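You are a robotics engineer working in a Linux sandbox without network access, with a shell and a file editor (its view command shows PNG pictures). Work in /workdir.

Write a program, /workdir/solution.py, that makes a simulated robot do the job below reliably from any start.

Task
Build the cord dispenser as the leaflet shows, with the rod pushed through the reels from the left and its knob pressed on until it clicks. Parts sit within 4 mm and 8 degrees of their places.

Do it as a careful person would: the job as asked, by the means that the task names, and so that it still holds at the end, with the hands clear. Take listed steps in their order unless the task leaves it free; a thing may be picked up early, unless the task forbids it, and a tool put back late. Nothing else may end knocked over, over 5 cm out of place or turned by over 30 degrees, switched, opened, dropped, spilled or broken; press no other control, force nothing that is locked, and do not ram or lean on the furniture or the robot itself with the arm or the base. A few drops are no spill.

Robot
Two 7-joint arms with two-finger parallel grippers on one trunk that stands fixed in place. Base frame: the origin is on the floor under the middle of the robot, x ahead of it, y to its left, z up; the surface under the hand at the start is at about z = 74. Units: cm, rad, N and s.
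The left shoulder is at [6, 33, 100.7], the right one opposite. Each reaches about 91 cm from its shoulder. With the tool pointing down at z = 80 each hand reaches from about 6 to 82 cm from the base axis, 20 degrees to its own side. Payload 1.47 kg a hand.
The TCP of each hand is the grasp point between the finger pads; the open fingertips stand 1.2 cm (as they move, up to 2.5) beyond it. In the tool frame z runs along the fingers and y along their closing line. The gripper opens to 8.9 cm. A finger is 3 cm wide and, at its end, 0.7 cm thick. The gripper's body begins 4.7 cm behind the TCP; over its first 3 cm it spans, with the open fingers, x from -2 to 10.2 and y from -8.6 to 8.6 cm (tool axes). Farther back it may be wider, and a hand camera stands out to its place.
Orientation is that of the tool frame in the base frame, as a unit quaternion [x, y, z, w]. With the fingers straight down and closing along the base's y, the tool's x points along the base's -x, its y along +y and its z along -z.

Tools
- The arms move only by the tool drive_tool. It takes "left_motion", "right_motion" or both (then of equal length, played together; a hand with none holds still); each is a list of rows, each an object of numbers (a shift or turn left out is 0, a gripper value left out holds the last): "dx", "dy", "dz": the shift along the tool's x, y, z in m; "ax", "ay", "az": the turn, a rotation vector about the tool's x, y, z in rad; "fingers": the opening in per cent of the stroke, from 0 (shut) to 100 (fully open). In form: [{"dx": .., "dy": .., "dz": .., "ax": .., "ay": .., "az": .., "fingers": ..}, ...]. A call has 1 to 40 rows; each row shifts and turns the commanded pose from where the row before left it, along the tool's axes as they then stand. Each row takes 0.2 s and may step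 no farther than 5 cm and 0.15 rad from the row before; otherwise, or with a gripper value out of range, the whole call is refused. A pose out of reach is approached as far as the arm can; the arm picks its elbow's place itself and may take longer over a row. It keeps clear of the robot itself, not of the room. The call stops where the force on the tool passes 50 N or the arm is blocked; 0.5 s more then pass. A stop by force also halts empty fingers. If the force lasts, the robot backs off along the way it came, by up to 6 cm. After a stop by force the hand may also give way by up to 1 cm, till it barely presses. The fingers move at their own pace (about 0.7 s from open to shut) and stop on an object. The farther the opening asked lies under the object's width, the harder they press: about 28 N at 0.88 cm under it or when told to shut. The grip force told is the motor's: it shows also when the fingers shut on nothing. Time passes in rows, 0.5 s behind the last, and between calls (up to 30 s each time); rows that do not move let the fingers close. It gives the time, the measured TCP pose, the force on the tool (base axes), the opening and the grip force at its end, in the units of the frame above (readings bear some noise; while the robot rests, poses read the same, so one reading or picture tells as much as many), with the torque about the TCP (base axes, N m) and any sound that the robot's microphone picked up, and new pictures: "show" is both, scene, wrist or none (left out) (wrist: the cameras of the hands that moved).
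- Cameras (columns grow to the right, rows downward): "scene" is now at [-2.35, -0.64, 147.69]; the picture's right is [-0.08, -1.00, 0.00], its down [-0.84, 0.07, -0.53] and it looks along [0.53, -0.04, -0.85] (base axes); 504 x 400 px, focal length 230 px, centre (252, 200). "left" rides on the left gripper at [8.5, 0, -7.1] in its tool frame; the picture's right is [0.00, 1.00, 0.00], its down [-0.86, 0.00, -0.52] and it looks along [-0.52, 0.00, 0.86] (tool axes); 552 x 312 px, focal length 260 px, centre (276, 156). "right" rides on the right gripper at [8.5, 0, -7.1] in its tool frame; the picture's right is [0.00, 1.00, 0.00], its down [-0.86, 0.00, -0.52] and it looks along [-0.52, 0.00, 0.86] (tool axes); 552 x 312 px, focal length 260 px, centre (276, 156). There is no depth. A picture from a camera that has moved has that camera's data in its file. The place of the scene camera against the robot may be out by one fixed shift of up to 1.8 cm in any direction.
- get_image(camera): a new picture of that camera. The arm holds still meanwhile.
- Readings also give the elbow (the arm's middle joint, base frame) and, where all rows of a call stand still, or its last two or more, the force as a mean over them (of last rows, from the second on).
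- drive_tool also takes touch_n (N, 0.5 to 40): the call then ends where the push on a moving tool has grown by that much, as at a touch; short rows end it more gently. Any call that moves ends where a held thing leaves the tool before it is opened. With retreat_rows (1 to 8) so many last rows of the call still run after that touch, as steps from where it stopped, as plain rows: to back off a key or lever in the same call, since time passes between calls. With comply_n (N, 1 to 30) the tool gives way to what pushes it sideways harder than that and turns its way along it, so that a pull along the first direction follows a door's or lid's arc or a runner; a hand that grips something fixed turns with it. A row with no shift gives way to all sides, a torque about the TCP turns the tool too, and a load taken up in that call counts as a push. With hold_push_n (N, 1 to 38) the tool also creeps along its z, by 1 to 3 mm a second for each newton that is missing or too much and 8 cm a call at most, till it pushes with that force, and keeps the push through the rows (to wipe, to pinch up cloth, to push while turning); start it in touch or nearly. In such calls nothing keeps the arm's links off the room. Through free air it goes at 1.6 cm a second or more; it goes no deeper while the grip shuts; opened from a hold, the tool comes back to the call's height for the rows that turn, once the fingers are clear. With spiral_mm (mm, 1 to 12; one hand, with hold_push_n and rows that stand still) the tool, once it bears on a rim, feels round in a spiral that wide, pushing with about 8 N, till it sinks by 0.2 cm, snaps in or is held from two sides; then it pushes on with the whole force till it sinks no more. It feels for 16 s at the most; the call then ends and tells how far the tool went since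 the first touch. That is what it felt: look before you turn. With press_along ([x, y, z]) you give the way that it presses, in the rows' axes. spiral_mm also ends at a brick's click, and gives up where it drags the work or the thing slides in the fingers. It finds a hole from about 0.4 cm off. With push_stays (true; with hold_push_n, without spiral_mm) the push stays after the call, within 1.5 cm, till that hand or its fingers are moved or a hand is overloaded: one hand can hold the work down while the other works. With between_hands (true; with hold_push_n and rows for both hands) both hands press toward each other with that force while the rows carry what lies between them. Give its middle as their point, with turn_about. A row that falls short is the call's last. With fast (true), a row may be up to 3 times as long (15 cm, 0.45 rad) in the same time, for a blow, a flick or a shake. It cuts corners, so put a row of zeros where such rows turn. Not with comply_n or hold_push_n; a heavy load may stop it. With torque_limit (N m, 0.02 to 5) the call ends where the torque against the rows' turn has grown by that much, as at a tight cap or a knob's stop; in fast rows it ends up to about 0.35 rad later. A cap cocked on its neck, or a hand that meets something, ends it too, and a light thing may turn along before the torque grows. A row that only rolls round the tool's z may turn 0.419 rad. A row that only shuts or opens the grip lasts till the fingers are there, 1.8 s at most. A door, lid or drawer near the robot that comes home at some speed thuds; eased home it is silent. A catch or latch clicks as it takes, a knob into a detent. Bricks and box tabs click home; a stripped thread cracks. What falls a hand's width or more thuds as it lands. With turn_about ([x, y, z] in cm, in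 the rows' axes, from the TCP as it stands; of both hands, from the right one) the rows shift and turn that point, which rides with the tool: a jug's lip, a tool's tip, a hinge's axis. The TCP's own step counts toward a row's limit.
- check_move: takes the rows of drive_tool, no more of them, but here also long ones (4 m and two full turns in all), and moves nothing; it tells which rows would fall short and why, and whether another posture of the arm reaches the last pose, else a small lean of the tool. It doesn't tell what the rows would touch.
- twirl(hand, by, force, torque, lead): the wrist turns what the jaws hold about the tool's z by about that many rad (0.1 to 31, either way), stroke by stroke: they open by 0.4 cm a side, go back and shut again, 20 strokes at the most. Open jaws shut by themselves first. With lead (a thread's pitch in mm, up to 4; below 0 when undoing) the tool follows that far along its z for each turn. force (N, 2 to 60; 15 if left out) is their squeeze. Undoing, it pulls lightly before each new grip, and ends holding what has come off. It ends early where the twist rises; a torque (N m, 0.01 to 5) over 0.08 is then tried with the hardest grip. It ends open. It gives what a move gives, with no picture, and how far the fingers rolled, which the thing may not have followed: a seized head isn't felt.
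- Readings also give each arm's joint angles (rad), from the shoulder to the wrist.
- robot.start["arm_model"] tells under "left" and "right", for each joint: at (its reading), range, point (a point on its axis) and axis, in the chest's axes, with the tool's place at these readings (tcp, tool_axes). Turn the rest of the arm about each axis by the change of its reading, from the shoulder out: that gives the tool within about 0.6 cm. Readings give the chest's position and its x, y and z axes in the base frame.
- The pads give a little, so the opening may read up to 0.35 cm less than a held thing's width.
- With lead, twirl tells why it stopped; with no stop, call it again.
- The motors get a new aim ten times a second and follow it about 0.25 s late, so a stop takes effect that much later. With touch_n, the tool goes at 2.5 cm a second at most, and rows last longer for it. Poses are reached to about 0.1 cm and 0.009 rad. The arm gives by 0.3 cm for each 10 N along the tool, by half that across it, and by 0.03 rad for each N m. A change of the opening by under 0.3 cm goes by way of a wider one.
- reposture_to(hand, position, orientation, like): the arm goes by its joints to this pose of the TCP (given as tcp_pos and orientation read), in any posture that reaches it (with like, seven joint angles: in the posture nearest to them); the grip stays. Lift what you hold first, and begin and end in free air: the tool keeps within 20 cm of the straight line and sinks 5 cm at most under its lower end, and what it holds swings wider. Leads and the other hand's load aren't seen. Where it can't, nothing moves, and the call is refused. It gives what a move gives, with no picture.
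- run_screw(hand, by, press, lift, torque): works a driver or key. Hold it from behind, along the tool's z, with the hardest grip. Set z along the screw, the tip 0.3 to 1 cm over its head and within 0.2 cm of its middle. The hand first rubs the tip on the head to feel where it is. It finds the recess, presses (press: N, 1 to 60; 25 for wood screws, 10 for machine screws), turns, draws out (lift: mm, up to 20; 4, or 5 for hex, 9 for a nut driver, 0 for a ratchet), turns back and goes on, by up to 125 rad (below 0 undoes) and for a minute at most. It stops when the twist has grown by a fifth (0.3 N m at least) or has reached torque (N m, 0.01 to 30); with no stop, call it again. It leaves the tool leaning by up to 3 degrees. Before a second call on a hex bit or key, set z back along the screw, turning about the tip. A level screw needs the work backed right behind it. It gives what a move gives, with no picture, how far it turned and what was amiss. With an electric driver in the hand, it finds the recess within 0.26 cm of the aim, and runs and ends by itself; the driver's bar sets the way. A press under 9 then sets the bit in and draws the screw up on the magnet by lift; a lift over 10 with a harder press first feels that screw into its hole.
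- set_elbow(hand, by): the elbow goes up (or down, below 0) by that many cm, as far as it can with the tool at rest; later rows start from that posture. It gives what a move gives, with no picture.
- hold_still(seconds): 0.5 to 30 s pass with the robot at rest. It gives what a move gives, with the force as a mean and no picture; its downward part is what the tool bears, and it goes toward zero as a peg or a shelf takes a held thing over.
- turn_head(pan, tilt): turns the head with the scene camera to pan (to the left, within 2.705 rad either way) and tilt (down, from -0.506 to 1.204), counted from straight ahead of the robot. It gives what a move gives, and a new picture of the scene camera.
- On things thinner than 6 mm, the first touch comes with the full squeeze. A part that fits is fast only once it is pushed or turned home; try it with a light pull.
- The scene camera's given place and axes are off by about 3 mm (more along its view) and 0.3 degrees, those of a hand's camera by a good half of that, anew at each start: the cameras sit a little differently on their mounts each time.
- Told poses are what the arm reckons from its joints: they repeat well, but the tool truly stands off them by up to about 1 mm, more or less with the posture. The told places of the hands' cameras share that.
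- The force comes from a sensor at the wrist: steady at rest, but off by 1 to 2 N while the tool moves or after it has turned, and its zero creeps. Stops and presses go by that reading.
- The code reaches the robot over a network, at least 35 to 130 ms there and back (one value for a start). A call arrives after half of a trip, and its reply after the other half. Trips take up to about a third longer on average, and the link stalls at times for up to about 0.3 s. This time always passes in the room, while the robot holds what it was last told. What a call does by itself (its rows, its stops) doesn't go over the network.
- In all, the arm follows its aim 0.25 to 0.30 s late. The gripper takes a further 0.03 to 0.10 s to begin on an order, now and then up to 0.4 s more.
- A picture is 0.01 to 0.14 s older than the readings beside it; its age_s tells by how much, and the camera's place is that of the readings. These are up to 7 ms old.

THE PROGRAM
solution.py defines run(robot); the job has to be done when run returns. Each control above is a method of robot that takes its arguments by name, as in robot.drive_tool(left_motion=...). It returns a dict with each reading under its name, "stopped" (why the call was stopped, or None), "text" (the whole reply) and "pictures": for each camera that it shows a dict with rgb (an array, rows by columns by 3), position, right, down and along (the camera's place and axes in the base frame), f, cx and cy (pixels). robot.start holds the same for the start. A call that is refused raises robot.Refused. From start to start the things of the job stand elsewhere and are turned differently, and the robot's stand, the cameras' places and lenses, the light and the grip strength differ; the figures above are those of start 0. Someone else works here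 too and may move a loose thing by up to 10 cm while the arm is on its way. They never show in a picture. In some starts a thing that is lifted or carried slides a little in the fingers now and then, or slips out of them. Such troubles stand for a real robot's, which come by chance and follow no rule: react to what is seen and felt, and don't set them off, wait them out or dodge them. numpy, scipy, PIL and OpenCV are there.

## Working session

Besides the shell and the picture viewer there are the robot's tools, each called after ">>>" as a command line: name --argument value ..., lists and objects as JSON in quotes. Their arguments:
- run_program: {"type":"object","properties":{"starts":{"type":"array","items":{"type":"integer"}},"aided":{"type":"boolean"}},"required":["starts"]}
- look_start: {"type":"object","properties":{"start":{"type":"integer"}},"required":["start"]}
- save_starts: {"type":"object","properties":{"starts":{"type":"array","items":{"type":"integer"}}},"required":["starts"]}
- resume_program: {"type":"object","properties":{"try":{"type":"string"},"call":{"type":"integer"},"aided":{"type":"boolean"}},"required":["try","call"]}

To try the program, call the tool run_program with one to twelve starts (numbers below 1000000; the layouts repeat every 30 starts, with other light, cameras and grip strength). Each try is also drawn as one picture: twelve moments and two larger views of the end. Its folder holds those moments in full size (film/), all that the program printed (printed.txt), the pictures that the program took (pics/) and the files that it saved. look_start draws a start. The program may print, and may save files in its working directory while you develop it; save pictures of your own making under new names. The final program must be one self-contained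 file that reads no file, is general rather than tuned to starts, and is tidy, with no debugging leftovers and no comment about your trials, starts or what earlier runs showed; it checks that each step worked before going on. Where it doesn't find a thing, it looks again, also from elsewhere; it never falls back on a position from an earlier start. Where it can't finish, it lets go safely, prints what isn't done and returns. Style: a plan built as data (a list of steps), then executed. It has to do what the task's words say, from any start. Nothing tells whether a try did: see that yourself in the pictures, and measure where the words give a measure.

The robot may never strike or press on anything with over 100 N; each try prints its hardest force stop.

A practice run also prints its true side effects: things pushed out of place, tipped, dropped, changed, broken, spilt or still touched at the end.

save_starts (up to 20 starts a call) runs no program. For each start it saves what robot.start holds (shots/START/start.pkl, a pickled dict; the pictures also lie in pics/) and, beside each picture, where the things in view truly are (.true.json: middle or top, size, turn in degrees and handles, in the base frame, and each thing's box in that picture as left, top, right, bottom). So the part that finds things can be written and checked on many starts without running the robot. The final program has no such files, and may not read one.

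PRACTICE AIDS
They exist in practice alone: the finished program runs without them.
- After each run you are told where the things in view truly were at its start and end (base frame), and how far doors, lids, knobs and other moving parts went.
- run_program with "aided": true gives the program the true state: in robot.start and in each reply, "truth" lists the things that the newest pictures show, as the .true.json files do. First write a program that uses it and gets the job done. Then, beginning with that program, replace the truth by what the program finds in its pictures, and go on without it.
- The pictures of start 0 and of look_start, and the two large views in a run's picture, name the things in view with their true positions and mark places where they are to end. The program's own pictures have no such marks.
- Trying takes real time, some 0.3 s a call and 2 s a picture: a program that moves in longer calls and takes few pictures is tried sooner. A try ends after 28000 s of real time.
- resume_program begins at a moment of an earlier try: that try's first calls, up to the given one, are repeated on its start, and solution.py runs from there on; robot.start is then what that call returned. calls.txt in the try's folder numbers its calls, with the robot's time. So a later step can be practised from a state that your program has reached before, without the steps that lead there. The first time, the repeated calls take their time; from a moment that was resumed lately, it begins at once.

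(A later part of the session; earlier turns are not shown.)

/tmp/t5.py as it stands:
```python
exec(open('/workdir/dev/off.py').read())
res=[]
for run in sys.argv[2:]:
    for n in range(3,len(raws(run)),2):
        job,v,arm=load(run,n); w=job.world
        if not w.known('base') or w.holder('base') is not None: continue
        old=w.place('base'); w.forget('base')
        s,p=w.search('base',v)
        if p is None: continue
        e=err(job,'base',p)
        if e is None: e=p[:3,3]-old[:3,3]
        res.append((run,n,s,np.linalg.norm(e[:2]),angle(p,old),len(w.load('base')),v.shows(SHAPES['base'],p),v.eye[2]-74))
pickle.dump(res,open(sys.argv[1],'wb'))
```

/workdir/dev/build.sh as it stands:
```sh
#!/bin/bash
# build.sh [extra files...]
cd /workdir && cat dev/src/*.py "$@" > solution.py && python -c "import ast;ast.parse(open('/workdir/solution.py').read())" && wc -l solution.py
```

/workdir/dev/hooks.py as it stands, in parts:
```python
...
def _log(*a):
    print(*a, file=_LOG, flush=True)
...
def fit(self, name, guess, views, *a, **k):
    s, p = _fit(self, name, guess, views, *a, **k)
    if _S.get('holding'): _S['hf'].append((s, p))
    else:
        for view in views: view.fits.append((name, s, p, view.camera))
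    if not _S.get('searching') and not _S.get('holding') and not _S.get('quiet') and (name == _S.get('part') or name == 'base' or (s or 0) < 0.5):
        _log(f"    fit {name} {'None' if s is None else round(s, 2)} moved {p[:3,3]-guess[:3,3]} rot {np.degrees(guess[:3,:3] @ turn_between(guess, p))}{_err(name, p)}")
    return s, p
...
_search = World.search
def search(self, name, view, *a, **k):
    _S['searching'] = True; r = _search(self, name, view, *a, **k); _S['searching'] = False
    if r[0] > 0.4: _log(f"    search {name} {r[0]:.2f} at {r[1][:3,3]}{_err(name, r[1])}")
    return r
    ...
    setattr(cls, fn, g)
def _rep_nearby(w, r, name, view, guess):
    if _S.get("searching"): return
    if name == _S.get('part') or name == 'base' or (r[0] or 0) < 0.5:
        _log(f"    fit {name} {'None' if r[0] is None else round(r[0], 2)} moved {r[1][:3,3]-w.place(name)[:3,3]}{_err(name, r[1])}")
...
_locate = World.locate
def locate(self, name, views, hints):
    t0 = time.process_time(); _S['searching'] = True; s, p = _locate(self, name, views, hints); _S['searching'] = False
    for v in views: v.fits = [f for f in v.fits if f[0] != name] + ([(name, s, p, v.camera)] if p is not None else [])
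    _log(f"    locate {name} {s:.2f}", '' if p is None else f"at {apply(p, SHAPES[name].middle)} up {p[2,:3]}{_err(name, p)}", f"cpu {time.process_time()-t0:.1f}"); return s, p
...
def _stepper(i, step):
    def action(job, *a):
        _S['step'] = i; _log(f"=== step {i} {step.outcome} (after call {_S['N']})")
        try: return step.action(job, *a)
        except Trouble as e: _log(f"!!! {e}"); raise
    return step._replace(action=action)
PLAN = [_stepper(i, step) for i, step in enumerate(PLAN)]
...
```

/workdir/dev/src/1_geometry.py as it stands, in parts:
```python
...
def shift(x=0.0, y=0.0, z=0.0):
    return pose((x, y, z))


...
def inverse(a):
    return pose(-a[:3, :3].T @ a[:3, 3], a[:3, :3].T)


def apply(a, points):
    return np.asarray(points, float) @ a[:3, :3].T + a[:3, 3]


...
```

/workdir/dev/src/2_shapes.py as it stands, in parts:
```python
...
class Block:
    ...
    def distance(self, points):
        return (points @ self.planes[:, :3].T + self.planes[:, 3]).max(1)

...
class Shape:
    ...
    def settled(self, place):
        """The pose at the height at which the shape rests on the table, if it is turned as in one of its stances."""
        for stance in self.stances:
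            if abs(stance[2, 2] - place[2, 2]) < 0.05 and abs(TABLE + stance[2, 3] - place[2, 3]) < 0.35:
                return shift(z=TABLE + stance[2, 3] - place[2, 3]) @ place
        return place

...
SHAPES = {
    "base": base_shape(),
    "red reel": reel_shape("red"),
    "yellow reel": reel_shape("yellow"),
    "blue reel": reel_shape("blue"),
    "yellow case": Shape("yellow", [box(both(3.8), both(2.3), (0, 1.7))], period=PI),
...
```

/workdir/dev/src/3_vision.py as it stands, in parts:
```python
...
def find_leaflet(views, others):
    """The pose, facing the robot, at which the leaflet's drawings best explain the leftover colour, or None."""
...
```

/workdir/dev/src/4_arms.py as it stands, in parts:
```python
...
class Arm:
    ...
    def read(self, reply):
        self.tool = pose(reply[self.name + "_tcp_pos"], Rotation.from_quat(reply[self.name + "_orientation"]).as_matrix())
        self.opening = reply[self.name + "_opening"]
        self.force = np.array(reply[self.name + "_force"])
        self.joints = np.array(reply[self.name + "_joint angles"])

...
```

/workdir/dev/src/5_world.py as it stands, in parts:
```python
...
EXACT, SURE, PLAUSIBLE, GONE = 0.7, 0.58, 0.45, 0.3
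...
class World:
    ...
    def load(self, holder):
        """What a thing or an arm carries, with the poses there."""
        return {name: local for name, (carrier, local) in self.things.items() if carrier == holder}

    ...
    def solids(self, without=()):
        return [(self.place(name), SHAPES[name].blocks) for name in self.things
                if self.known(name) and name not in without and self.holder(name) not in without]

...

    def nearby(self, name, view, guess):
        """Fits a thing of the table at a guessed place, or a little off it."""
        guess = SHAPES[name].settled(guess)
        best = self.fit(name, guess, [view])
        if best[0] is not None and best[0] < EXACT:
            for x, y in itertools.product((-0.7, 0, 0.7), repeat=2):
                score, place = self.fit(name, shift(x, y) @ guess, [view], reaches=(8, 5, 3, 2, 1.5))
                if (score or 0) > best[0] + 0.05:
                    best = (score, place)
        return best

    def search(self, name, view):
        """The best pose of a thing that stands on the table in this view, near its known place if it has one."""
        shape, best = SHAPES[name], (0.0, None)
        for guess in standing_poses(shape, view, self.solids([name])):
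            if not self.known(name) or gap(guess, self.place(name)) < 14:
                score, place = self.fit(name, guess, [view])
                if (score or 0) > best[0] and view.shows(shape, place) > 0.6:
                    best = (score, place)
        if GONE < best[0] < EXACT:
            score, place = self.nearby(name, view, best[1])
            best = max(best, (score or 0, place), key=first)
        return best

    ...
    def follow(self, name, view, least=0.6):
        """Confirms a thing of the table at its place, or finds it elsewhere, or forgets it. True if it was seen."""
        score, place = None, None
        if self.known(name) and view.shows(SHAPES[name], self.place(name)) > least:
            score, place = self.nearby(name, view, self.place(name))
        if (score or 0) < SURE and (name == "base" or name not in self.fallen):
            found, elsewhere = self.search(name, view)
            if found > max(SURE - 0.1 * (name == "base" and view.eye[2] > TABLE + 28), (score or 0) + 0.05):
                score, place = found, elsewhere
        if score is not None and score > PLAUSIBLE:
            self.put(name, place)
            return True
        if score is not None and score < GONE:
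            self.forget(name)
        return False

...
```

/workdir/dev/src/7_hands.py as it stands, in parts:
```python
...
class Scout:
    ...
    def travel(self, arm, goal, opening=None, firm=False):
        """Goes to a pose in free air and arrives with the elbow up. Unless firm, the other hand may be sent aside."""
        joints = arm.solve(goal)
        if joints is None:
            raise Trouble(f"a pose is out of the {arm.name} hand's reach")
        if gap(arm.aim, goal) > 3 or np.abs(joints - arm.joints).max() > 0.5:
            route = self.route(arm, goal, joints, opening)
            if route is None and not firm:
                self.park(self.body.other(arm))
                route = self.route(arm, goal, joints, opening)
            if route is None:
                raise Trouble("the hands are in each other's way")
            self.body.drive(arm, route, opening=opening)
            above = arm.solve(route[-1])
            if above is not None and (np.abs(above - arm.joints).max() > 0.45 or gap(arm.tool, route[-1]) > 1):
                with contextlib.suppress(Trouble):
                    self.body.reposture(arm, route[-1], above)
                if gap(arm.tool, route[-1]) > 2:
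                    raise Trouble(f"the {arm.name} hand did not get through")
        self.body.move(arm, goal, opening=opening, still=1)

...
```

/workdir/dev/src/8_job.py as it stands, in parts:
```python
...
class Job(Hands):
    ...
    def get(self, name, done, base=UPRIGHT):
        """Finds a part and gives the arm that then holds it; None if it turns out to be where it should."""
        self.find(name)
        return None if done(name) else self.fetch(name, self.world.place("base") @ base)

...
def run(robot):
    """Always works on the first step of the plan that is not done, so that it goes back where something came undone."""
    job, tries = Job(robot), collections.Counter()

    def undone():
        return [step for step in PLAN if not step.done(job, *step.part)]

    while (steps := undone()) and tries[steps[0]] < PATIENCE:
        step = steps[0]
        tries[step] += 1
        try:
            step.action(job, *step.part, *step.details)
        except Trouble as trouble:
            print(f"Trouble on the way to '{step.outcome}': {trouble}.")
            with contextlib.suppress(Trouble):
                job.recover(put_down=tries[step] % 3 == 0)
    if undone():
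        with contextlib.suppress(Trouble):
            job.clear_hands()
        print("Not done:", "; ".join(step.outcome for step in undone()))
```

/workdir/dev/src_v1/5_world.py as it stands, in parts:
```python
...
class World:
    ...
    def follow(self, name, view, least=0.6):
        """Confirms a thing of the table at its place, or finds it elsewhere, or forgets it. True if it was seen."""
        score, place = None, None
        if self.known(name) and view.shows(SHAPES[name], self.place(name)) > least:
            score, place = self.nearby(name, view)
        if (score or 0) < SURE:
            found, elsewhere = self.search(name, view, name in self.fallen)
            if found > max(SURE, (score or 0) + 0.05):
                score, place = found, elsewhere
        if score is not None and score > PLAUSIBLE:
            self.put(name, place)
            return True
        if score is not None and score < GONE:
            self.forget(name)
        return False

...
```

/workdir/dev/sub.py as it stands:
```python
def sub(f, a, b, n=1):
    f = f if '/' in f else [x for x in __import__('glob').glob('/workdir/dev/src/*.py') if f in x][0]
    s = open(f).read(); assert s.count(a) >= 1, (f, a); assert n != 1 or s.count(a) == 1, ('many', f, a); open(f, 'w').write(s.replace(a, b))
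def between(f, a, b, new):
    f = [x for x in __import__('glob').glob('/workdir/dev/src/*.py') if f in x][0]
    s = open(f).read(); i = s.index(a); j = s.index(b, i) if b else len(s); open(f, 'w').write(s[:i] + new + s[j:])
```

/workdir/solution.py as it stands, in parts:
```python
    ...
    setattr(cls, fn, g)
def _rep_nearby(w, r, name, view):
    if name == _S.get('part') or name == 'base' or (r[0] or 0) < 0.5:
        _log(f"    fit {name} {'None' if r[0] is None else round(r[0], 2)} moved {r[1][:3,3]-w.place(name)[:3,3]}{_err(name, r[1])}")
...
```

```bash
cd /workdir; export OMP_NUM_THREADS=1 OPENBLAS_NUM_THREADS=1; cat > /tmp/e.py <<'E'
exec(open('dev/sub.py').read())
between('5_world','    def nearby','    def search','''    def climb(self, name, view, best):
        """Fits a thing of the table from guesses round its best pose so far, as long as that gives a better one."""
        while True:
            start = best
            for x, y in itertools.product((-0.7, 0, 0.7), repeat=2):
                guess = shift(x, y) @ SHAPES[name].settled(start[1])
                score, place = self.fit(name, guess, [view], reaches=(8, 5, 3, 2, 1.5))
                if (score or 0) > best[0] + 0.04:
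                    best = (score, place)
            if best is start:
                return best

    def nearby(self, name, view):
        """Fits a thing of the table at its known place, or a little off it."""
        best = self.fit(name, SHAPES[name].settled(self.place(name)), [view])
        return best if best[0] is None or best[0] > EXACT else self.climb(name, view, best)

''')
between('5_world','        if GONE < best[0] < EXACT:','    def locate','''        return self.climb(name, view, best) if best[0] > GONE else best

''')
sub('5_world','self.nearby(name, view, self.place(name))','self.nearby(name, view)')
sub('/workdir/dev/hooks.py','def _rep_nearby(w, r, name, view, guess):\n    if _S.get("searching"): return\n','def _rep_nearby(w, r, name, view):\n')
E
python /tmp/e.py
python /tmp/t5.py /tmp/a.pkl 020_start0 020_start1 020_start3 022_start4 022_start5 022_start6 & python /tmp/t5.py /tmp/b.pkl 022_start7 022_start8 022_start9 022_start10 022_start11; wait
python - <<'E'
import pickle,numpy as np
np.set_printoptions(suppress=True)
r=pickle.load(open('/tmp/a.pkl','rb'))+pickle.load(open('/tmp/b.pkl','rb'))
good=[x for x in r if x[3]<0.5 and x[4]<0.3]; bad=[x for x in r if not(x[3]<0.5 and x[4]<0.3)]
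print(len(good),len(bad))
for L in (0,1,2,3,4,5,6,7,8):
    s=[x[2] for x in good if x[5]==L]
    if s: print(L,len(s),np.percentile(s,[0,5,25,50]).round(2))
for x in sorted(bad,key=lambda x:-x[2])[:14]: print(x[0],x[1],np.round(x[2:],2))
E
```

```text
111 343
0 33 [0.58 0.67 0.73 0.78]
1 9 [0.64 0.66 0.72 0.75]
2 11 [0.27 0.34 0.62 0.71]
4 1 [0.64 0.64 0.64 0.64]
5 34 [0.5  0.55 0.68 0.73]
6 22 [0.27 0.29 0.57 0.6 ]
7 1 [0.61 0.61 0.61 0.61]
022_start10 9 [ 0.56  0.37  3.14  0.    0.65 20.12]
022_start6 59 [ 0.52  3.63  0.    4.    0.9  20.71]
022_start7 61 [ 0.51  2.3   3.14  5.    1.   23.11]
022_start5 57 [ 0.48  4.32  3.13  4.    0.89 18.56]
022_start11 55 [ 0.48  2.08  0.01  4.    0.92 18.56]
020_start1 9 [ 0.47  0.28  3.14  0.    0.65 20.22]
022_start5 45 [ 0.47  4.24  0.    3.    0.62 17.  ]
022_start9 7 [ 0.44  2.65  0.    0.    0.72 18.76]
022_start10 31 [ 0.42  4.12  0.01  2.    0.68 18.54]
022_start10 33 [ 0.42  4.16  0.01  2.    0.68 18.54]
020_start3 29 [ 0.42  4.1   0.01  2.    0.68 18.63]
020_start3 33 [ 0.4   4.09  0.01  3.    0.68 18.62]
022_start5 47 [ 0.4   4.61  0.01  4.    0.67 20.96]
020_start3 5 [ 0.4   1.53  3.12  0.    0.62 20.24]
```

```bash
cd /workdir; cat > /tmp/e.py <<'E'
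exec(open('dev/sub.py').read())
sub('8_job','        except Trouble as trouble:','        except (Trouble, ValueError) as trouble:')
sub('8_job','            with contextlib.suppress(Trouble):\n                job.recover','            with contextlib.suppress(Trouble, ValueError):\n                job.recover')
sub('8_job','        with contextlib.suppress(Trouble):\n            job.clear_hands','        with contextlib.suppress(Trouble, ValueError):\n            job.clear_hands')
sub('/workdir/dev/hooks.py','        except Trouble as e: _log(f"!!! {e}"); raise','        except Trouble as e: _log(f"!!! {e}"); raise\n        except ValueError as e: _log("!!! " + traceback.format_exc()); raise')
E
python /tmp/e.py; dev/build.sh dev/hooks.py; export OMP_NUM_THREADS=1 OPENBLAS_NUM_THREADS=1; time python dev/t_start.py 0 3 6 9 12 15 18 21 | cut -c1-200
```

```text
2109 solution.py
0 miss ['red reel', 'green case', 'comb'] bad [] leaflet True
3 miss ['green case', 'comb'] bad [] leaflet True
6 miss ['red reel', 'blue reel', 'yellow case', 'green case', 'comb'] bad [] leaflet True
9 miss ['green case'] bad [] leaflet True
12 miss ['base', 'red reel', 'green case', 'comb'] bad [] leaflet True
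15 miss [] bad [('green case', array([99, 99])), ('knob', array([26.4, 45.8]))] leaflet True
18 miss ['green case', 'rest'] bad [] leaflet True
21 miss [] bad [('yellow case', array([99, 99])), ('green case', array([99, 99]))] leaflet True
real	0m26.763s
user	0m26.506s
sys	0m0.333s
```

```bash
cd /workdir; export OMP_NUM_THREADS=1 OPENBLAS_NUM_THREADS=1; cat dev/t_start.py; (python dev/t_start.py $(seq 0 14) | grep -v "bad \[\] leaflet True" ) & python dev/t_start.py $(seq 15 29) | grep -v "bad \[\] leaflet True"; wait
```

```text
"""Checks what the two start pictures give against the truth."""
import sys, pickle, json, glob, types, time
exec(''.join(open(f).read() for f in sorted(glob.glob('/workdir/dev/src/*.py'))))
np.set_printoptions(precision=1, suppress=True, linewidth=200)
NM={'base':'dispenser base','red reel':'red cord reel','yellow reel':'yellow cord reel','blue reel':'blue cord reel','yellow case':'yellow sample case','green case':'green sample case','comb':'cord comb','rest':'parts rest','knob':'rod knob'}
for s in map(int, sys.argv[1:]):
    st = pickle.load(open(f'/workdir/shots/{s}/start.pkl', 'rb')); job = Job(types.SimpleNamespace(start=st)); w = job.world
    T={t['name']:t for f in glob.glob(f'/workdir/shots/{s}/pics/*.true.json') for t in json.load(open(f))['things']}
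    views=[]
    for arm in job.body.arms:
        arm.mount = camera_on_fingers([st["pictures"][arm.name]], arm.opening)[0]; views.append(w.view(arm, st['pictures'][arm.name]))
    for v in views: w.observe(v)
    bad=[]; miss=[]
    for n,tn in NM.items():
        if not w.known(n): miss.append(n); continue
        e=apply(w.place(n),SHAPES[n].middle)[:2]-T[tn]['centre'][:2] if tn in T else np.array([99,99])
        if np.linalg.norm(e)>0.8: bad.append((n,e))
    print(s,'miss',miss,'bad',bad,'leaflet',find_leaflet(views,w.solids()) is not None,flush=True)
1 miss [] bad [('green case', array([99, 99]))] leaflet True
2 miss ['green case'] bad [('knob', array([32.8, 43.3]))] leaflet True
4 miss ['yellow case', 'comb'] bad [('green case', array([99, 99]))] leaflet True
7 miss [] bad [('green case', array([99, 99]))] leaflet True
14 miss ['base', 'red reel', 'blue reel', 'yellow case', 'green case', 'comb', 'rest'] bad [('knob', array([27. , 35.2]))] leaflet True
15 miss [] bad [('green case', array([99, 99])), ('knob', array([26.4, 45.8]))] leaflet True
16 miss ['comb'] bad [('green case', array([99, 99]))] leaflet True
21 miss [] bad [('yellow case', array([99, 99])), ('green case', array([99, 99]))] leaflet True
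22 miss ['blue reel', 'green case'] bad [('knob', array([15.9, 42.7]))] leaflet True
23 miss [] bad [('yellow case', array([99, 99])), ('green case', array([99, 99]))] leaflet True
28 miss ['blue reel', 'green case', 'rest'] bad [('knob', array([30. , 22.3]))] leaflet True
29 miss ['blue reel', 'comb', 'rest'] bad [('green case', array([99, 99]))] leaflet True
```

```bash
cd /workdir; export OMP_NUM_THREADS=1 OPENBLAS_NUM_THREADS=1; python - <<'E'
exec(open('dev/sub.py').read())
sub('/workdir/dev/t_start.py','    bad=[]; miss=[]\n','''    bad=[]; miss=[]; leaflet=find_leaflet(views,w.solids())
    for name, place in w.load(None).items():
        if SHAPES["leaflet"].blocks[0].distance(apply(inverse(leaflet), place[None, :3, 3] + Z)) < 0: del w.things[name]
''')
sub('/workdir/dev/t_start.py',"bad.append((n,e))","bad.append((n,e,w.place(n)[:3,3],[round(w.fit(n,w.place(n),[v])[0] or 0,2) for v in views]))")
E
(python dev/t_start.py 1 2 4 7 14 15 | grep -v "bad \[\] leaflet True" ) & python dev/t_start.py 16 21 22 23 28 29 | grep -v "bad \[\] leaflet True"; wait; grep -i "^start 15\|^15" -A14 all_truth.txt | head -20
```

```text
16 miss ['comb'] bad [('green case', array([99, 99]), array([ 52.1, -49.4,  74. ]), [0, 0.76])] leaflet True
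21 miss [] bad [('yellow case', array([99, 99]), array([ 60.3, -42.5,  74. ]), [0, 0.81]), ('green case', array([99, 99]), array([ 72.2, -49.5,  74. ]), [0, 0.64])] leaflet True
23 miss [] bad [('yellow case', array([99, 99]), array([ 50.2, -42.5,  74. ]), [0, 0.78]), ('green case', array([99, 99]), array([ 62. , -49.4,  74. ]), [0, 0.57])] leaflet True
29 miss ['blue reel', 'comb', 'rest'] bad [('green case', array([99, 99]), array([ 52.1, -49.5,  74. ]), [0, 0.64])] leaflet True
1 miss [] bad [('green case', array([99, 99]), array([ 61.8, -49.4,  74. ]), [0, 0.59])] leaflet True
4 miss ['yellow case', 'comb'] bad [('green case', array([99, 99]), array([ 52. , -49.5,  74. ]), [0, 0.6])] leaflet True
7 miss [] bad [('green case', array([99, 99]), array([ 61.9, -49.8,  74. ]), [0, 0.6])] leaflet True
15 miss ['knob'] bad [('green case', array([99, 99]), array([ 62. , -49.8,  74. ]), [0, 0.6])] leaflet True
```

>>> run_program --starts '[6,9,12,13,14,15,16,17]' --aided true

```text
start 6: the program ran to its end; ended at 597 s after 328 calls; force stops 0; side effects: none; picture: runs/023_start6/film.png
truly, at the start (base frame, cm): dispenser base middle [46.8, 12.8, 77.1], turned -69.0 degrees; divider middle [41.6, 38.5, 76.6], turned -121.0 degrees; divider middle [38.0, 32.5, 76.6], turned -121.0 degrees; red cord reel middle [29.3, -14.3, 75.5], turned 87.0 degrees; yellow cord reel middle [51.4, -7.9, 75.5], turned -122.0 degrees; blue cord reel middle [37.0, -8.5, 75.5], turned -83.0 degrees; reel rod middle [45.5, 33.4, 76.7], turned -31.0 degrees; cord comb middle [32.7, 4.6, 75.5], turned 80.0 degrees; rod knob middle [51.7, -18.8, 75.1], turned 9.0 degrees; parts rest middle [41.7, 34.4, 75.4], turned -121.0 degrees; leaflet middle [70.6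, 16.3, 87.3], turned -90.0 degrees; yellow sample case middle [40.0, -32.5, 74.8], turned -6.0 degrees; green sample case middle [52.0, -39.5, 74.8], turned 5.0 degrees
truly, at the end (base frame, cm): dispenser base middle [44.3, 5.8, 77.1], turned -90.0 degrees; divider middle [45.5, 7.9, 77.4], turned -90.0 degrees; divider middle [45.5, 3.6, 77.4], turned -90.0 degrees; red cord reel middle [45.5, 9.8, 78.7], turned 0.0 degrees; yellow cord reel middle [45.5, 5.5, 78.7], turned 0.0 degrees; blue cord reel middle [45.5, 1.3, 78.7], turned 0.0 degrees; reel rod middle [45.5, 6.1, 78.9], turned 0.0 degrees; cord comb middle [40.1, 5.8, 77.1], turned 90.0 degrees; rod knob middle [45.5, -2.4, 78.9], turned 0.0 degrees; yellow sample case middle [40.0, -32.5, 74.8], turned -6.0 degrees; brown mailer left inner wall middle [38.7, -43.6, 74.1], turned to 0.0 degrees (shut 90.0, open 0.0); parts rest middle [41.7, 34.4, 75.4], turned -121.0 degrees; brown mailer left wall top middle [38.7, -47.0, 74.1], turned to 0.0 degrees (shut 90.0, open 0.0); green sample case middle [52.0, -39.5, 74.8], turned 5.0 degrees; brown mailer left outer wall middle [38.7, -50.5, 74.1], turned to -0.0 degrees (shut 90.0, open 0.0); brown mailer left front ear middle [30.3, -51.6, 74.1], turned to -0.0 degrees (shut 90.0, open 0.0)
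truly, parts that move: brown mailer left inner wall turns from 90 (shut) to 0 (open) degrees: 0 at the start, 0 to 0 on the way, 0 at the end; brown mailer left wall top turns from 90 (shut) to 0 (open) degrees: 0 at the start, 0 to 0 on the way, 0 at the end; brown mailer left outer wall turns from 90 (shut) to 0 (open) degrees: -0 at the start, -0 to -0 on the way, -0 at the end; brown mailer left front ear turns from 90 (shut) to 0 (open) degrees: -0 at the start, -0 to -0 on the way, -0 at the end; brown mailer left back ear turns from 90 (shut) to 0 (open) degrees: 0 at the start, 0 to 0 on the way, 0 at the end; brown mailer left lid wing turns from 90 (shut) to 0 (open) degrees: 0 at the start, 0 to 0 on the way, 0 at the end
Trouble on the way to 'rod pushed through the reels': the rod is not seen in the base.
calls 328 views 96 real 808 cpu 78

start 9: the program ran to its end; ended at 562 s after 337 calls; force stops 0; side effects: none; picture: runs/023_start9/film.png
truly, at the start (base frame, cm): dispenser base middle [54.3, 3.9, 77.1], turned 5.0 degrees; divider middle [56.0, 28.5, 76.6], turned -74.0 degrees; divider middle [57.9, 21.7, 76.6], turned -74.0 degrees; red cord reel middle [46.6, -12.1, 75.5], turned 149.0 degrees; yellow cord reel middle [62.9, -18.7, 75.5], turned -86.0 degrees; blue cord reel middle [37.2, -10.7, 75.5], turned 41.0 degrees; reel rod middle [62.4, 27.8, 76.7], turned 15.0 degrees; cord comb middle [42.7, 18.3, 75.5], turned 88.0 degrees; rod knob middle [54.5, -25.8, 75.1], turned 78.0 degrees; parts rest middle [59.1, 25.7, 75.4], turned -74.0 degrees; yellow sample case middle [50.0, -42.5, 74.8], turned -6.0 degrees; leaflet middle [81.1, 2.9, 87.3], turned -98.0 degrees
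truly, at the end (base frame, cm): dispenser base middle [54.3, 3.5, 77.1], turned -90.0 degrees; divider middle [55.4, 5.6, 77.4], turned -90.0 degrees; divider middle [55.4, 1.3, 77.4], turned -90.0 degrees; red cord reel middle [55.4, 7.5, 78.7], turned 180.0 degrees; yellow cord reel middle [55.4, 3.3, 78.7], turned 180.0 degrees; blue cord reel middle [55.4, -0.9, 78.7], turned 0.0 degrees; reel rod middle [55.4, 3.8, 78.9], turned 0.0 degrees; cord comb middle [50.0, 3.5, 77.1], turned 90.0 degrees; rod knob middle [55.4, -4.7, 78.9], turned 0.0 degrees; yellow sample case middle [50.0, -42.5, 74.8], turned -6.0 degrees; parts rest middle [59.1, 25.7, 75.4], turned -75.0 degrees; brown mailer left inner wall middle [48.7, -53.6, 74.1], turned to 0.0 degrees (shut 90.0, open 0.0); brown mailer left front ear middle [40.3, -61.6, 74.1], turned to -0.0 degrees (shut 90.0, open 0.0); brown mailer left outer wall middle [48.7, -60.5, 74.1], turned to -0.0 degrees (shut 90.0, open 0.0); brown mailer left back ear middle [57.1, -61.6, 74.1], turned to 0.0 degrees (shut 90.0, open 0.0)
truly, parts that move: brown mailer left inner wall turns from 90 (shut) to 0 (open) degrees: 0 at the start, 0 to 0 on the way, 0 at the end; brown mailer left outer wall turns from 90 (shut) to 0 (open) degrees: -0 at the start, -0 to -0 on the way, -0 at the end; brown mailer left back ear turns from 90 (shut) to 0 (open) degrees: 0 at the start, 0 to 0 on the way, 0 at the end; brown mailer left lid wing turns from 90 (shut) to 0 (open) degrees: 0 at the start, 0 to 0 on the way, 0 at the end; brown mailer left front ear turns from 90 (shut) to 0 (open) degrees: -0 at the start, -0 to -0 on the way, -0 at the end
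Trouble on the way to 'comb on its pins': a part slipped out of the fingers.
calls 337 views 103 real 796 cpu 55

start 12: the program ran to its end; ended at 587 s after 316 calls; force stops 0; side effects: none; picture: runs/023_start12/film.png
truly, at the start (base frame, cm): dispenser base middle [37.6, 1.7, 77.1], turned 93.0 degrees; divider middle [35.7, 23.7, 76.6], turned -91.0 degrees; divider middle [35.6, 16.7, 76.6], turned -91.0 degrees; red cord reel middle [35.2, -28.8, 75.5], turned -165.0 degrees; yellow cord reel middle [50.5, -22.1, 75.5], turned -34.0 degrees; blue cord reel middle [39.0, -13.8, 75.5], turned 135.0 degrees; reel rod middle [41.7, 21.3, 76.7], turned -1.0 degrees; cord comb middle [27.0, -16.0, 75.5], turned -64.0 degrees; rod knob middle [42.3, -27.0, 75.1], turned 161.0 degrees; parts rest middle [37.9, 20.2, 75.4], turned -91.0 degrees; leaflet middle [69.5, -2.0, 87.3], turned -84.0 degrees; yellow sample case middle [40.0, -42.5, 74.8], turned -6.0 degrees; green sample case middle [52.0, -49.5, 74.8], turned 5.0 degrees
truly, at the end (base frame, cm): dispenser base middle [47.8, -0.8, 77.1], turned -91.0 degrees; divider middle [49.0, 1.3, 77.4], turned -91.0 degrees; divider middle [48.9, -3.0, 77.4], turned -91.0 degrees; red cord reel middle [49.0, 3.3, 78.7], turned 179.0 degrees; yellow cord reel middle [48.9, -1.0, 78.7], turned 179.0 degrees; blue cord reel middle [48.9, -5.2, 78.7], turned -1.0 degrees; reel rod middle [49.0, -0.4, 78.9], turned -1.0 degrees; cord comb middle [43.6, -0.7, 77.1], turned -91.0 degrees; rod knob middle [48.9, -8.9, 78.9], turned 179.0 degrees; parts rest middle [37.9, 20.2, 75.4], turned -91.0 degrees; yellow sample case middle [40.0, -42.5, 74.8], turned -6.0 degrees; brown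 mailer left inner wall middle [38.7, -53.6, 74.1], turned to 0.0 degrees (shut 90.0, open 0.0); green sample case middle [52.0, -49.5, 74.8], turned 5.0 degrees; brown mailer left wall top middle [38.7, -57.0, 74.1], turned to 0.0 degrees (shut 90.0, open 0.0); brown mailer left outer wall middle [38.7, -60.5, 74.1], turned to -0.0 degrees (shut 90.0, open 0.0); brown mailer left front ear middle [30.3, -61.6, 74.1], turned to -0.0 degrees (shut 90.0, open 0.0)
truly, parts that move: brown mailer left inner wall turns from 90 (shut) to 0 (open) degrees: 0 at the start, 0 to 0 on the way, 0 at the end; brown mailer left wall top turns from 90 (shut) to 0 (open) degrees: 0 at the start, 0 to 0 on the way, 0 at the end; brown mailer left outer wall turns from 90 (shut) to 0 (open) degrees: -0 at the start, -0 to -0 on the way, -0 at the end; brown mailer left back ear turns from 90 (shut) to 0 (open) degrees: 0 at the start, 0 to 0 on the way, 0 at the end; brown mailer left lid wing turns from 90 (shut) to 0 (open) degrees: 0 at the start, 0 to 0 on the way, 0 at the end; brown mailer left front ear turns from 90 (shut) to 0 (open) degrees: -0 at the start, -0 to -0 on the way, -0 at the end
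Trouble on the way to 'rod pushed through the reels': the rod is not seen in the base.
calls 316 views 93 real 774 cpu 58

start 13: the program ran to its end; ended at 830 s after 469 calls; force stops 0; side effects: none; picture: runs/023_start13/film.png
truly, at the start (base frame, cm): dispenser base middle [59.9, -2.9, 77.1], turned -79.0 degrees; divider middle [40.5, 27.8, 76.6], turned -85.0 degrees; divider middle [41.1, 20.8, 76.6], turned -85.0 degrees; red cord reel middle [51.0, -33.6, 75.5], turned -66.0 degrees; yellow cord reel middle [60.0, -18.0, 75.5], turned -136.0 degrees; blue cord reel middle [39.6, -11.9, 75.5], turned -54.0 degrees; reel rod middle [46.7, 25.9, 76.7], turned 5.0 degrees; cord comb middle [49.1, 7.6, 75.5], turned 83.0 degrees; rod knob middle [68.5, -26.0, 75.1], turned -87.0 degrees; parts rest middle [43.0, 24.5, 75.4], turned -85.0 degrees; yellow sample case middle [50.0, -42.5, 74.8], turned -6.0 degrees
truly, at the end (base frame, cm): dispenser base middle [59.8, -5.2, 77.1], turned -103.0 degrees; divider middle [61.4, -3.4, 77.4], turned -103.0 degrees; divider middle [60.4, -7.5, 77.4], turned -103.0 degrees; red cord reel middle [61.8, -1.5, 78.7], turned 167.0 degrees; yellow cord reel middle [60.8, -5.7, 78.7], turned -13.0 degrees; blue cord reel middle [59.9, -9.8, 78.7], turned -13.0 degrees; reel rod middle [60.9, -5.1, 78.9], turned -13.0 degrees; cord comb middle [55.6, -4.3, 77.1], turned 77.0 degrees; rod knob middle [59.1, -13.4, 78.9], turned 167.0 degrees; parts rest middle [43.0, 24.5, 75.4], turned -85.0 degrees; yellow sample case middle [50.0, -42.5, 74.8], turned -6.0 degrees; brown mailer left inner wall middle [48.7, -53.6, 74.1], turned to 0.0 degrees (shut 90.0, open 0.0); brown mailer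 left wall top middle [48.7, -57.0, 74.1], turned to 0.0 degrees (shut 90.0, open 0.0); brown mailer left front ear middle [40.3, -61.6, 74.1], turned to -0.0 degrees (shut 90.0, open 0.0); brown mailer left outer wall middle [48.7, -60.5, 74.1], turned to -0.0 degrees (shut 90.0, open 0.0); brown mailer left back ear middle [57.1, -61.6, 74.1], turned to 0.0 degrees (shut 90.0, open 0.0)
truly, parts that move: brown mailer left inner wall turns from 90 (shut) to 0 (open) degrees: 0 at the start, 0 to 0 on the way, 0 at the end; brown mailer left front ear turns from 90 (shut) to 0 (open) degrees: -0 at the start, -0 to -0 on the way, -0 at the end; brown mailer left outer wall turns from 90 (shut) to 0 (open) degrees: -0 at the start, -0 to -0 on the way, -0 at the end; brown mailer left back ear turns from 90 (shut) to 0 (open) degrees: 0 at the start, 0 to 0 on the way, 0 at the end; brown mailer left lid wing turns from 90 (shut) to 0 (open) degrees: 0 at the start, 0 to 0 on the way, 0 at the end; brown mailer left wall top turns from 90 (shut) to 0 (open) degrees: 0 at the start, 0 to 0 on the way, 0 at the end
Trouble on the way to 'rod started from the left': the right hand did not get through (out of reach).
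Trouble on the way to 'rod started from the left': the base has moved.
Trouble on the way to 'rod pushed through the reels': the rod is not seen in the base.
Trouble on the way to 'rod pushed through the reels': the rod is not seen in the base.
calls 469 views 143 real 1148 cpu 84

start 14: the program ran to its end; ended at 142 s after 64 calls; force stops 0; side effects: none; picture: runs/023_start14/film.png
truly, at the start (base frame, cm): dispenser base middle [40.7, 3.7, 77.1], turned -88.0 degrees; divider middle [47.7, 30.3, 76.6], turned -92.0 degrees; divider middle [47.5, 23.3, 76.6], turned -92.0 degrees; red cord reel middle [26.5, -27.7, 75.5], turned -24.0 degrees; yellow cord reel middle [41.0, -19.2, 75.5], turned 154.0 degrees; blue cord reel middle [29.2, -17.5, 75.5], turned -64.0 degrees; reel rod middle [53.6, 27.7, 76.7], turned -2.0 degrees; cord comb middle [28.4, 9.1, 75.5], turned -60.0 degrees; rod knob middle [39.2, -27.8, 75.1], turned 68.0 degrees; yellow sample case middle [40.0, -42.5, 74.8], turned -6.0 degrees; parts rest middle [49.8, 26.7, 75.4], turned -92.0 degrees; leaflet middle [71.0, -3.3, 87.3], turned -82.0 degrees; green sample case middle [52.0, -49.5, 74.8], turned 5.0 degrees; brown mailer left inner wall middle [38.7, -53.6, 74.1], turned to 0.0 degrees (shut 90.0, open 0.0); brown mailer left wall top middle [38.7, -57.0, 74.1], turned to 0.0 degrees (shut 90.0, open 0.0)
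truly, at the end (base frame, cm): dispenser base middle [40.7, 3.7, 77.1], turned -88.0 degrees; divider middle [41.8, 5.9, 77.4], turned -88.0 degrees; divider middle [42.0, 1.6, 77.4], turned -88.0 degrees; red cord reel middle [26.5, -27.7, 75.5], turned -24.0 degrees; yellow cord reel middle [41.0, -19.2, 75.5], turned 154.0 degrees; blue cord reel middle [29.2, -17.5, 75.5], turned -64.0 degrees; reel rod middle [53.6, 27.7, 76.7], turned -2.0 degrees; cord comb middle [28.4, 9.1, 75.5], turned -60.0 degrees; rod knob middle [39.2, -27.8, 75.1], turned 68.0 degrees; yellow sample case middle [40.0, -42.5, 74.8], turned -6.0 degrees; parts rest middle [49.8, 26.7, 75.4], turned -92.0 degrees; brown mailer left inner wall middle [38.7, -53.6, 74.1], turned to 0.0 degrees (shut 90.0, open 0.0); green sample case middle [52.0, -49.5, 74.8], turned 5.0 degrees; brown mailer left wall top middle [38.7, -57.0, 74.1], turned to 0.0 degrees (shut 90.0, open 0.0); brown mailer left outer wall middle [38.7, -60.5, 74.1], turned to -0.0 degrees (shut 90.0, open 0.0); brown mailer left front ear middle [30.3, -61.6, 74.1], turned to -0.0 degrees (shut 90.0, open 0.0)
truly, parts that move: brown mailer left inner wall turns from 90 (shut) to 0 (open) degrees: 0 at the start, 0 to 0 on the way, 0 at the end; brown mailer left wall top turns from 90 (shut) to 0 (open) degrees: 0 at the start, 0 to 0 on the way, 0 at the end; brown mailer left outer wall turns from 90 (shut) to 0 (open) degrees: -0 at the start, -0 to -0 on the way, -0 at the end; brown mailer left front ear turns from 90 (shut) to 0 (open) degrees: -0 at the start, -0 to -0 on the way, -0 at the end
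Trouble on the way to 'red reel in the left bay': the hands are in each other's way.
Trouble on the way to 'red reel in the left bay': the hands are in each other's way.
Trouble on the way to 'red reel in the left bay': the hands are in each other's way.
Trouble on the way to 'red reel in the left bay': the hands are in each other's way.
Trouble on the way to 'red reel in the left bay': the hands are in each other's way.
Trouble on the way to 'red reel in the left bay': the hands are in each other's way.
Trouble on the way to 'red reel in the left bay': the hands are in each other's way.
Trouble on the way to 'red reel in the left bay': the hands are in each other's way.
Trouble on the way to 'red reel in the left bay': the hands are in each other's way.
Not done: red reel in the left bay; yellow reel in the middle bay; blue reel in the right bay; rod started from the left; rod pushed through the reels; knob on the rod; knob pressed on until it clicks; comb on its pins
calls 64 views 22 real 196 cpu 45

start 15: the program ran to its end; ended at 448 s after 235 calls; force stops 0; side effects: none; picture: runs/023_start15/film.png
truly, at the start (base frame, cm): dispenser base middle [50.2, 1.1, 77.1], turned -84.0 degrees; divider middle [57.7, 29.6, 76.6], turned -84.0 degrees; divider middle [58.4, 22.6, 76.6], turned -84.0 degrees; red cord reel middle [43.1, -32.6, 75.5], turned -150.0 degrees; yellow cord reel middle [60.9, -16.6, 75.5], turned -64.0 degrees; blue cord reel middle [48.3, -19.7, 75.5], turned 41.0 degrees; reel rod middle [63.9, 27.8, 76.7], turned 6.0 degrees; cord comb middle [62.1, 4.0, 75.5], turned 98.0 degrees; rod knob middle [56.4, -26.1, 75.1], turned -168.0 degrees; parts rest middle [60.3, 26.3, 75.4], turned -84.0 degrees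; yellow sample case middle [50.0, -42.5, 74.8], turned -6.0 degrees
truly, at the end (base frame, cm): dispenser base middle [50.3, 0.7, 77.1], turned -84.0 degrees; divider middle [51.2, 2.9, 77.4], turned -84.0 degrees; divider middle [51.7, -1.4, 77.4], turned -84.0 degrees; red cord reel middle [51.1, 4.8, 78.7], turned -174.0 degrees; yellow cord reel middle [51.5, 0.5, 78.7], turned 6.0 degrees; blue cord reel middle [51.9, -3.7, 78.7], turned -174.0 degrees; reel rod middle [51.5, 1.1, 78.9], turned 6.0 degrees; cord comb middle [62.1, 4.0, 75.5], turned 98.0 degrees; rod knob middle [56.4, -26.1, 75.1], turned -168.0 degrees; yellow sample case middle [50.0, -42.5, 74.8], turned -6.0 degrees; parts rest middle [60.2, 26.3, 75.4], turned -84.0 degrees; brown mailer left inner wall middle [48.7, -53.6, 74.1], turned to 0.0 degrees (shut 90.0, open 0.0); brown mailer left wall top middle [48.7, -57.0, 74.1], turned to 0.0 degrees (shut 90.0, open 0.0); brown mailer left front ear middle [40.3, -61.6, 74.1], turned to -0.0 degrees (shut 90.0, open 0.0); brown mailer left outer wall middle [48.7, -60.5, 74.1], turned to -0.0 degrees (shut 90.0, open 0.0); brown mailer left back ear middle [57.1, -61.6, 74.1], turned to 0.0 degrees (shut 90.0, open 0.0)
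truly, parts that move: brown mailer left inner wall turns from 90 (shut) to 0 (open) degrees: 0 at the start, 0 to 0 on the way, 0 at the end; brown mailer left wall top turns from 90 (shut) to 0 (open) degrees: 0 at the start, 0 to 0 on the way, 0 at the end; brown mailer left outer wall turns from 90 (shut) to 0 (open) degrees: -0 at the start, -0 to -0 on the way, -0 at the end; brown mailer left front ear turns from 90 (shut) to 0 (open) degrees: -0 at the start, -0 to -0 on the way, -0 at the end; brown mailer left back ear turns from 90 (shut) to 0 (open) degrees: 0 at the start, 0 to 0 on the way, 0 at the end
Trouble on the way to 'rod pushed through the reels': the rod is not seen in the base.
Trouble on the way to 'rod started from the left': there is no way to take hold of the rod.
Trouble on the way to 'rod started from the left': there is no way to take hold of the rod.
Trouble on the way to 'rod started from the left': there is no way to take hold of the rod.
Trouble on the way to 'rod started from the left': there is no way to take hold of the rod.
Trouble on the way to 'rod started from the left': there is no way to take hold of the rod.
Trouble on the way to 'rod started from the left': there is no way to take hold of the rod.
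Trouble on the way to 'rod started from the left': there is no way to take hold of the rod.
Trouble on the way to 'rod started from the left': there is no way to take hold of the rod.
Not done: rod started from the left; knob on the rod; knob pressed on until it clicks; comb on its pins
calls 235 views 75 real 752 cpu 196

start 16: the program ran to its end; ended at 528 s after 313 calls; force stops 0; side effects: none; picture: runs/023_start16/film.png
truly, at the start (base frame, cm): dispenser base middle [46.4, -3.3, 77.1], turned 101.0 degrees; divider middle [39.7, 29.1, 76.6], turned -76.0 degrees; divider middle [41.5, 22.3, 76.6], turned -76.0 degrees; red cord reel middle [41.2, -23.6, 75.5], turned -73.0 degrees; yellow cord reel middle [49.7, -17.6, 75.5], turned -85.0 degrees; blue cord reel middle [39.7, -32.6, 75.5], turned 132.0 degrees; reel rod middle [46.1, 28.3, 76.7], turned 14.0 degrees; cord comb middle [30.1, -3.3, 75.5], turned -39.0 degrees; rod knob middle [47.8, -25.3, 75.1], turned 104.0 degrees; parts rest middle [42.8, 26.2, 75.4], turned -76.0 degrees; leaflet middle [65.1, -10.1, 87.3], turned -89.0 degrees; yellow sample case middle [40.0, -42.5, 74.8], turned -6.0 degrees
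truly, at the end (base frame, cm): dispenser base middle [44.4, -3.5, 77.1], turned -92.0 degrees; divider middle [45.7, -1.4, 77.4], turned -92.0 degrees; divider middle [45.5, -5.7, 77.4], turned -92.0 degrees; red cord reel middle [45.8, 0.5, 78.7], turned 178.0 degrees; yellow cord reel middle [45.6, -3.8, 78.7], turned 178.0 degrees; blue cord reel middle [45.4, -8.0, 78.7], turned 178.0 degrees; reel rod middle [45.6, -3.2, 78.9], turned -2.0 degrees; cord comb middle [40.2, -3.3, 77.1], turned -93.0 degrees; rod knob middle [45.2, -11.7, 78.9], turned -2.0 degrees; parts rest middle [42.8, 26.2, 75.4], turned -76.0 degrees; yellow sample case middle [40.0, -42.5, 74.8], turned -6.0 degrees; brown mailer left inner wall middle [38.7, -53.6, 74.1], turned to 0.0 degrees (shut 90.0, open 0.0); green sample case middle [52.0, -49.5, 74.8], turned 5.0 degrees; brown mailer left wall top middle [38.7, -57.0, 74.1], turned to 0.0 degrees (shut 90.0, open 0.0); leaflet middle [65.1, -10.1, 87.3], turned -89.0 degrees; brown mailer left outer wall middle [38.7, -60.5, 74.1], turned to -0.0 degrees (shut 90.0, open 0.0)
truly, parts that move: brown mailer left inner wall turns from 90 (shut) to 0 (open) degrees: 0 at the start, 0 to 0 on the way, 0 at the end; brown mailer left wall top turns from 90 (shut) to 0 (open) degrees: 0 at the start, 0 to 0 on the way, 0 at the end; brown mailer left outer wall turns from 90 (shut) to 0 (open) degrees: -0 at the start, -0 to -0 on the way, -0 at the end; brown mailer left back ear turns from 90 (shut) to 0 (open) degrees: 0 at the start, 0 to 0 on the way, 0 at the end
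Trouble on the way to 'base standing with its pins toward the robot': a part slipped out of the fingers.
calls 313 views 97 real 710 cpu 47

start 17: the program ran to its end; ended at 511 s after 305 calls; force stops 0; side effects: none; picture: runs/023_start17/film.png
truly, at the start (base frame, cm): dispenser base middle [48.1, 9.6, 77.1], turned -18.0 degrees; divider middle [36.9, 30.9, 76.6], turned -80.0 degrees; divider middle [38.1, 24.0, 76.6], turned -80.0 degrees; red cord reel middle [44.0, -24.3, 75.5], turned -128.0 degrees; yellow cord reel middle [52.0, -4.1, 75.5], turned -49.0 degrees; blue cord reel middle [36.7, -7.7, 75.5], turned -15.0 degrees; reel rod middle [43.2, 29.6, 76.7], turned 10.0 degrees; cord comb middle [32.1, 4.5, 75.5], turned 57.0 degrees; rod knob middle [51.4, -27.3, 75.1], turned 81.0 degrees; parts rest middle [39.7, 27.8, 75.4], turned -80.0 degrees; yellow sample case middle [45.0, -37.5, 74.8], turned -6.0 degrees; leaflet middle [74.6, -0.7, 87.3], turned -92.0 degrees
truly, at the end (base frame, cm): dispenser base middle [48.0, 9.2, 77.1], turned -90.0 degrees; divider middle [49.1, 11.3, 77.4], turned -90.0 degrees; divider middle [49.1, 7.0, 77.4], turned -90.0 degrees; red cord reel middle [49.2, 13.2, 78.7], turned -180.0 degrees; yellow cord reel middle [49.2, 9.0, 78.7], turned -180.0 degrees; blue cord reel middle [49.2, 4.8, 78.7], turned 0.0 degrees; reel rod middle [49.2, 9.5, 78.9], turned 0.0 degrees; cord comb middle [43.8, 9.2, 77.1], turned 90.0 degrees; rod knob middle [49.2, 1.0, 78.9], turned 0.0 degrees; parts rest middle [39.6, 27.8, 75.4], turned -80.0 degrees; yellow sample case middle [45.0, -37.5, 74.8], turned -6.0 degrees; brown mailer left inner wall middle [43.7, -48.6, 74.1],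 turned to 0.0 degrees (shut 90.0, open 0.0); brown mailer left wall top middle [43.7, -52.0, 74.1], turned to 0.0 degrees (shut 90.0, open 0.0); green sample case middle [57.0, -44.5, 74.8], turned 5.0 degrees; brown mailer left outer wall middle [43.7, -55.5, 74.1], turned to -0.0 degrees (shut 90.0, open 0.0); brown mailer left front ear middle [35.2, -56.6, 74.1], turned to -0.0 degrees (shut 90.0, open 0.0)
truly, parts that move: brown mailer left inner wall turns from 90 (shut) to 0 (open) degrees: 0 at the start, 0 to 0 on the way, 0 at the end; brown mailer left wall top turns from 90 (shut) to 0 (open) degrees: 0 at the start, 0 to 0 on the way, 0 at the end; brown mailer left outer wall turns from 90 (shut) to 0 (open) degrees: -0 at the start, -0 to -0 on the way, -0 at the end; brown mailer left back ear turns from 90 (shut) to 0 (open) degrees: 0 at the start, 0 to 0 on the way, 0 at the end; brown mailer left front ear turns from 90 (shut) to 0 (open) degrees: -0 at the start, -0 to -0 on the way, -0 at the end
calls 305 views 95 real 730 cpu 57
```

```bash
cd /workdir; for s in 6 12 13 15; do echo "-- $s"; grep -n "reviewed rod\|locate rod\|!!!\|=== step [789]" runs/023_start$s/dev.log | cut -c1-140 | head -22; done
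```

```text
-- 6
351:=== step 7 rod started from the left (after call 185)
411:=== step 8 rod pushed through the reels (after call 220)
421:    reviewed rod [0.64, 0.64, 0.38] off [-8.35  0.11 -0.  ] err[ 0.03 -0.16 -0.01]
442:    reviewed rod [0.33, 0.33, 0.17] gone
443:!!! the rod is not seen in the base
445:=== step 7 rod started from the left (after call 237)
462:    locate rod 0.55 at [45.53  6.05 78.78] up [-1.   -0.01  0.  ] err[ 0.03 -0.05 -0.12] cpu 5.0
475:    locate rod 0.57 at [45.49  6.05 78.79] up [-1.   -0.01 -0.  ] err[-0.01 -0.05 -0.11] cpu 5.4
476:=== step 9 knob on the rod (after call 256)
485:    reviewed rod [0.62, 0.62, 0.32] off [-0.08  0.02 -0.01] err[ 0.05 -0.05  0.02]
-- 12
338:=== step 7 rod started from the left (after call 178)
398:=== step 8 rod pushed through the reels (after call 213)
408:    reviewed rod [0.81, 0.81, 0.49] off [-8.52  0.02 -0.05] err[ 0.04 -0.1  -0.1 ]
429:    reviewed rod [0.37, 0.37, 0.19] gone
430:!!! the rod is not seen in the base
432:=== step 7 rod started from the left (after call 230)
447:    locate rod 0.74 at [48.92 -0.45 78.7 ] up [-1.   -0.01  0.01] err[-0.08  0.05 -0.2 ] cpu 5.0
458:    locate rod 0.71 at [48.99 -0.5  78.85] up [-1.   -0.01 -0.  ] err[-0.01  0.   -0.05] cpu 5.6
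459:=== step 9 knob on the rod (after call 247)
468:    reviewed rod [0.68, 0.68, 0.34] off [-0.05 -0.03 -0.04] err[ 0.02 -0.09 -0.07]
-- 13
360:=== step 7 rod started from the left (after call 186)
424:!!! the right hand did not get through (out of reach)
427:=== step 7 rod started from the left (after call 227)
473:!!! the base has moved
476:=== step 7 rod started from the left (after call 254)
527:=== step 8 rod pushed through the reels (after call 282)
537:    reviewed rod [0.33, 0.31, 0.3] gone
538:!!! the rod is not seen in the base
540:=== step 7 rod started from the left (after call 286)
552:    locate rod 0.64 at [63.    3.26 78.87] up [-0.88 -0.02  0.47] err[ 0.   -0.44 -0.73] cpu 2.8
560:    locate rod 0.62 at [62.87  2.78 77.65] up [-0.95 -0.02  0.31] err[-0.13 -0.92 -1.95] cpu 6.3
621:=== step 8 rod pushed through the reels (after call 336)
631:    reviewed rod [0.32, 0.29, 0.29] gone
632:!!! the rod is not seen in the base
634:=== step 7 rod started from the left (after call 340)
646:    locate rod 0.65 at [63.03  2.82 78.47] up [-0.92 -0.05  0.4 ] err[ 0.03 -0.68 -1.23] cpu 5.9
654:    locate rod 0.72 at [63.03  3.52 79.8 ] up [-0.82 -0.    0.57] err[0.03 0.02 0.1 ] cpu 6.0
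715:=== step 8 rod pushed through the reels (after call 389)
725:    reviewed rod [0.87, 0.87, 0.51] off [-8.37 -0.11 -0.06] err[-0.12 -0.2  -0.11]
746:    reviewed rod [0.93, 0.92, 0.92] off [-0.02 -0.04 -0.07] err[-0.01 -0.19 -0.12]
747:=== step 9 knob on the rod (after call 406)
755:    reviewed rod [0.91, 0.91, 0.25] off [-0.01 -0.04 -0.07] err[-0.01 -0.18 -0.09]
-- 15
323:=== step 7 rod started from the left (after call 164)
388:=== step 8 rod pushed through the reels (after call 201)
398:    reviewed rod [0.73, 0.47, 0.45] off [-8.3   0.11 -0.04] err[ 0.07 -0.22 -0.15]
418:    reviewed rod [0.35, 0.35, 0.19] gone
419:!!! the rod is not seen in the base
421:=== step 7 rod started from the left (after call 217)
435:    locate rod 0.70 at [51.41  1.12 78.68] up [-1.   -0.01  0.01] err[-0.09  0.02 -0.22] cpu 5.3
447:    locate rod 0.69 at [51.37  1.13 78.29] up [-1.   -0.01 -0.06] err[-0.13  0.03 -0.61] cpu 5.9
450:!!! there is no way to take hold of the rod
452:=== step 7 rod started from the left (after call 233)
455:!!! there is no way to take hold of the rod
457:=== step 7 rod started from the left (after call 233)
460:!!! there is no way to take hold of the rod
462:=== step 7 rod started from the left (after call 233)
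465:!!! there is no way to take hold of the rod
467:=== step 7 rod started from the left (after call 233)
470:!!! there is no way to take hold of the rod
472:=== step 7 rod started from the left (after call 233)
475:!!! there is no way to take hold of the rod
477:=== step 7 rod started from the left (after call 233)
480:!!! there is no way to take hold of the rod
482:=== step 7 rod started from the left (after call 233)
```

```bash
cd /workdir; sed -n '/=== step 4/,$p' runs/023_start14/dev.log | cut -c1-150 | head -30
```

```text
=== step 4 red reel in the left bay (after call 60)
> fetch red reel
> choose_way red reel
  way left->right z[-0.  0. -1.] w5.6 o7.8 cpu 2.6
> pick red reel
#61 t109.4 drive r n13 {} p[ 36.01 -30.1   97.93] F[-1.8 -1.   0.8] o8.87 g0.1 q3=0.12 q7=1.59   
#62 t110.4 drive r n2 {} p[ 36.03 -30.05  97.95] F[-1.6 -1.1  1.1] o8.87 g0.1 q3=0.12 q7=1.59   
!!! the hands are in each other's way
> recover
=== step 4 red reel in the left bay (after call 62)
> fetch red reel
> choose_way red reel
  way left->right z[-0.  0. -1.] w5.6 o7.8 cpu 3.4
> pick red reel
!!! the hands are in each other's way
> recover
=== step 4 red reel in the left bay (after call 62)
> fetch red reel
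> choose_way red reel
  way left->right z[-0.  0. -1.] w5.6 o7.8 cpu 3.4
> pick red reel
!!! the hands are in each other's way
> recover
=== step 4 red reel in the left bay (after call 62)
> fetch red reel
> choose_way red reel
  way left->right z[-0.  0. -1.] w5.6 o7.8 cpu 3.3
> pick red reel
!!! the hands are in each other's way
> recover
```

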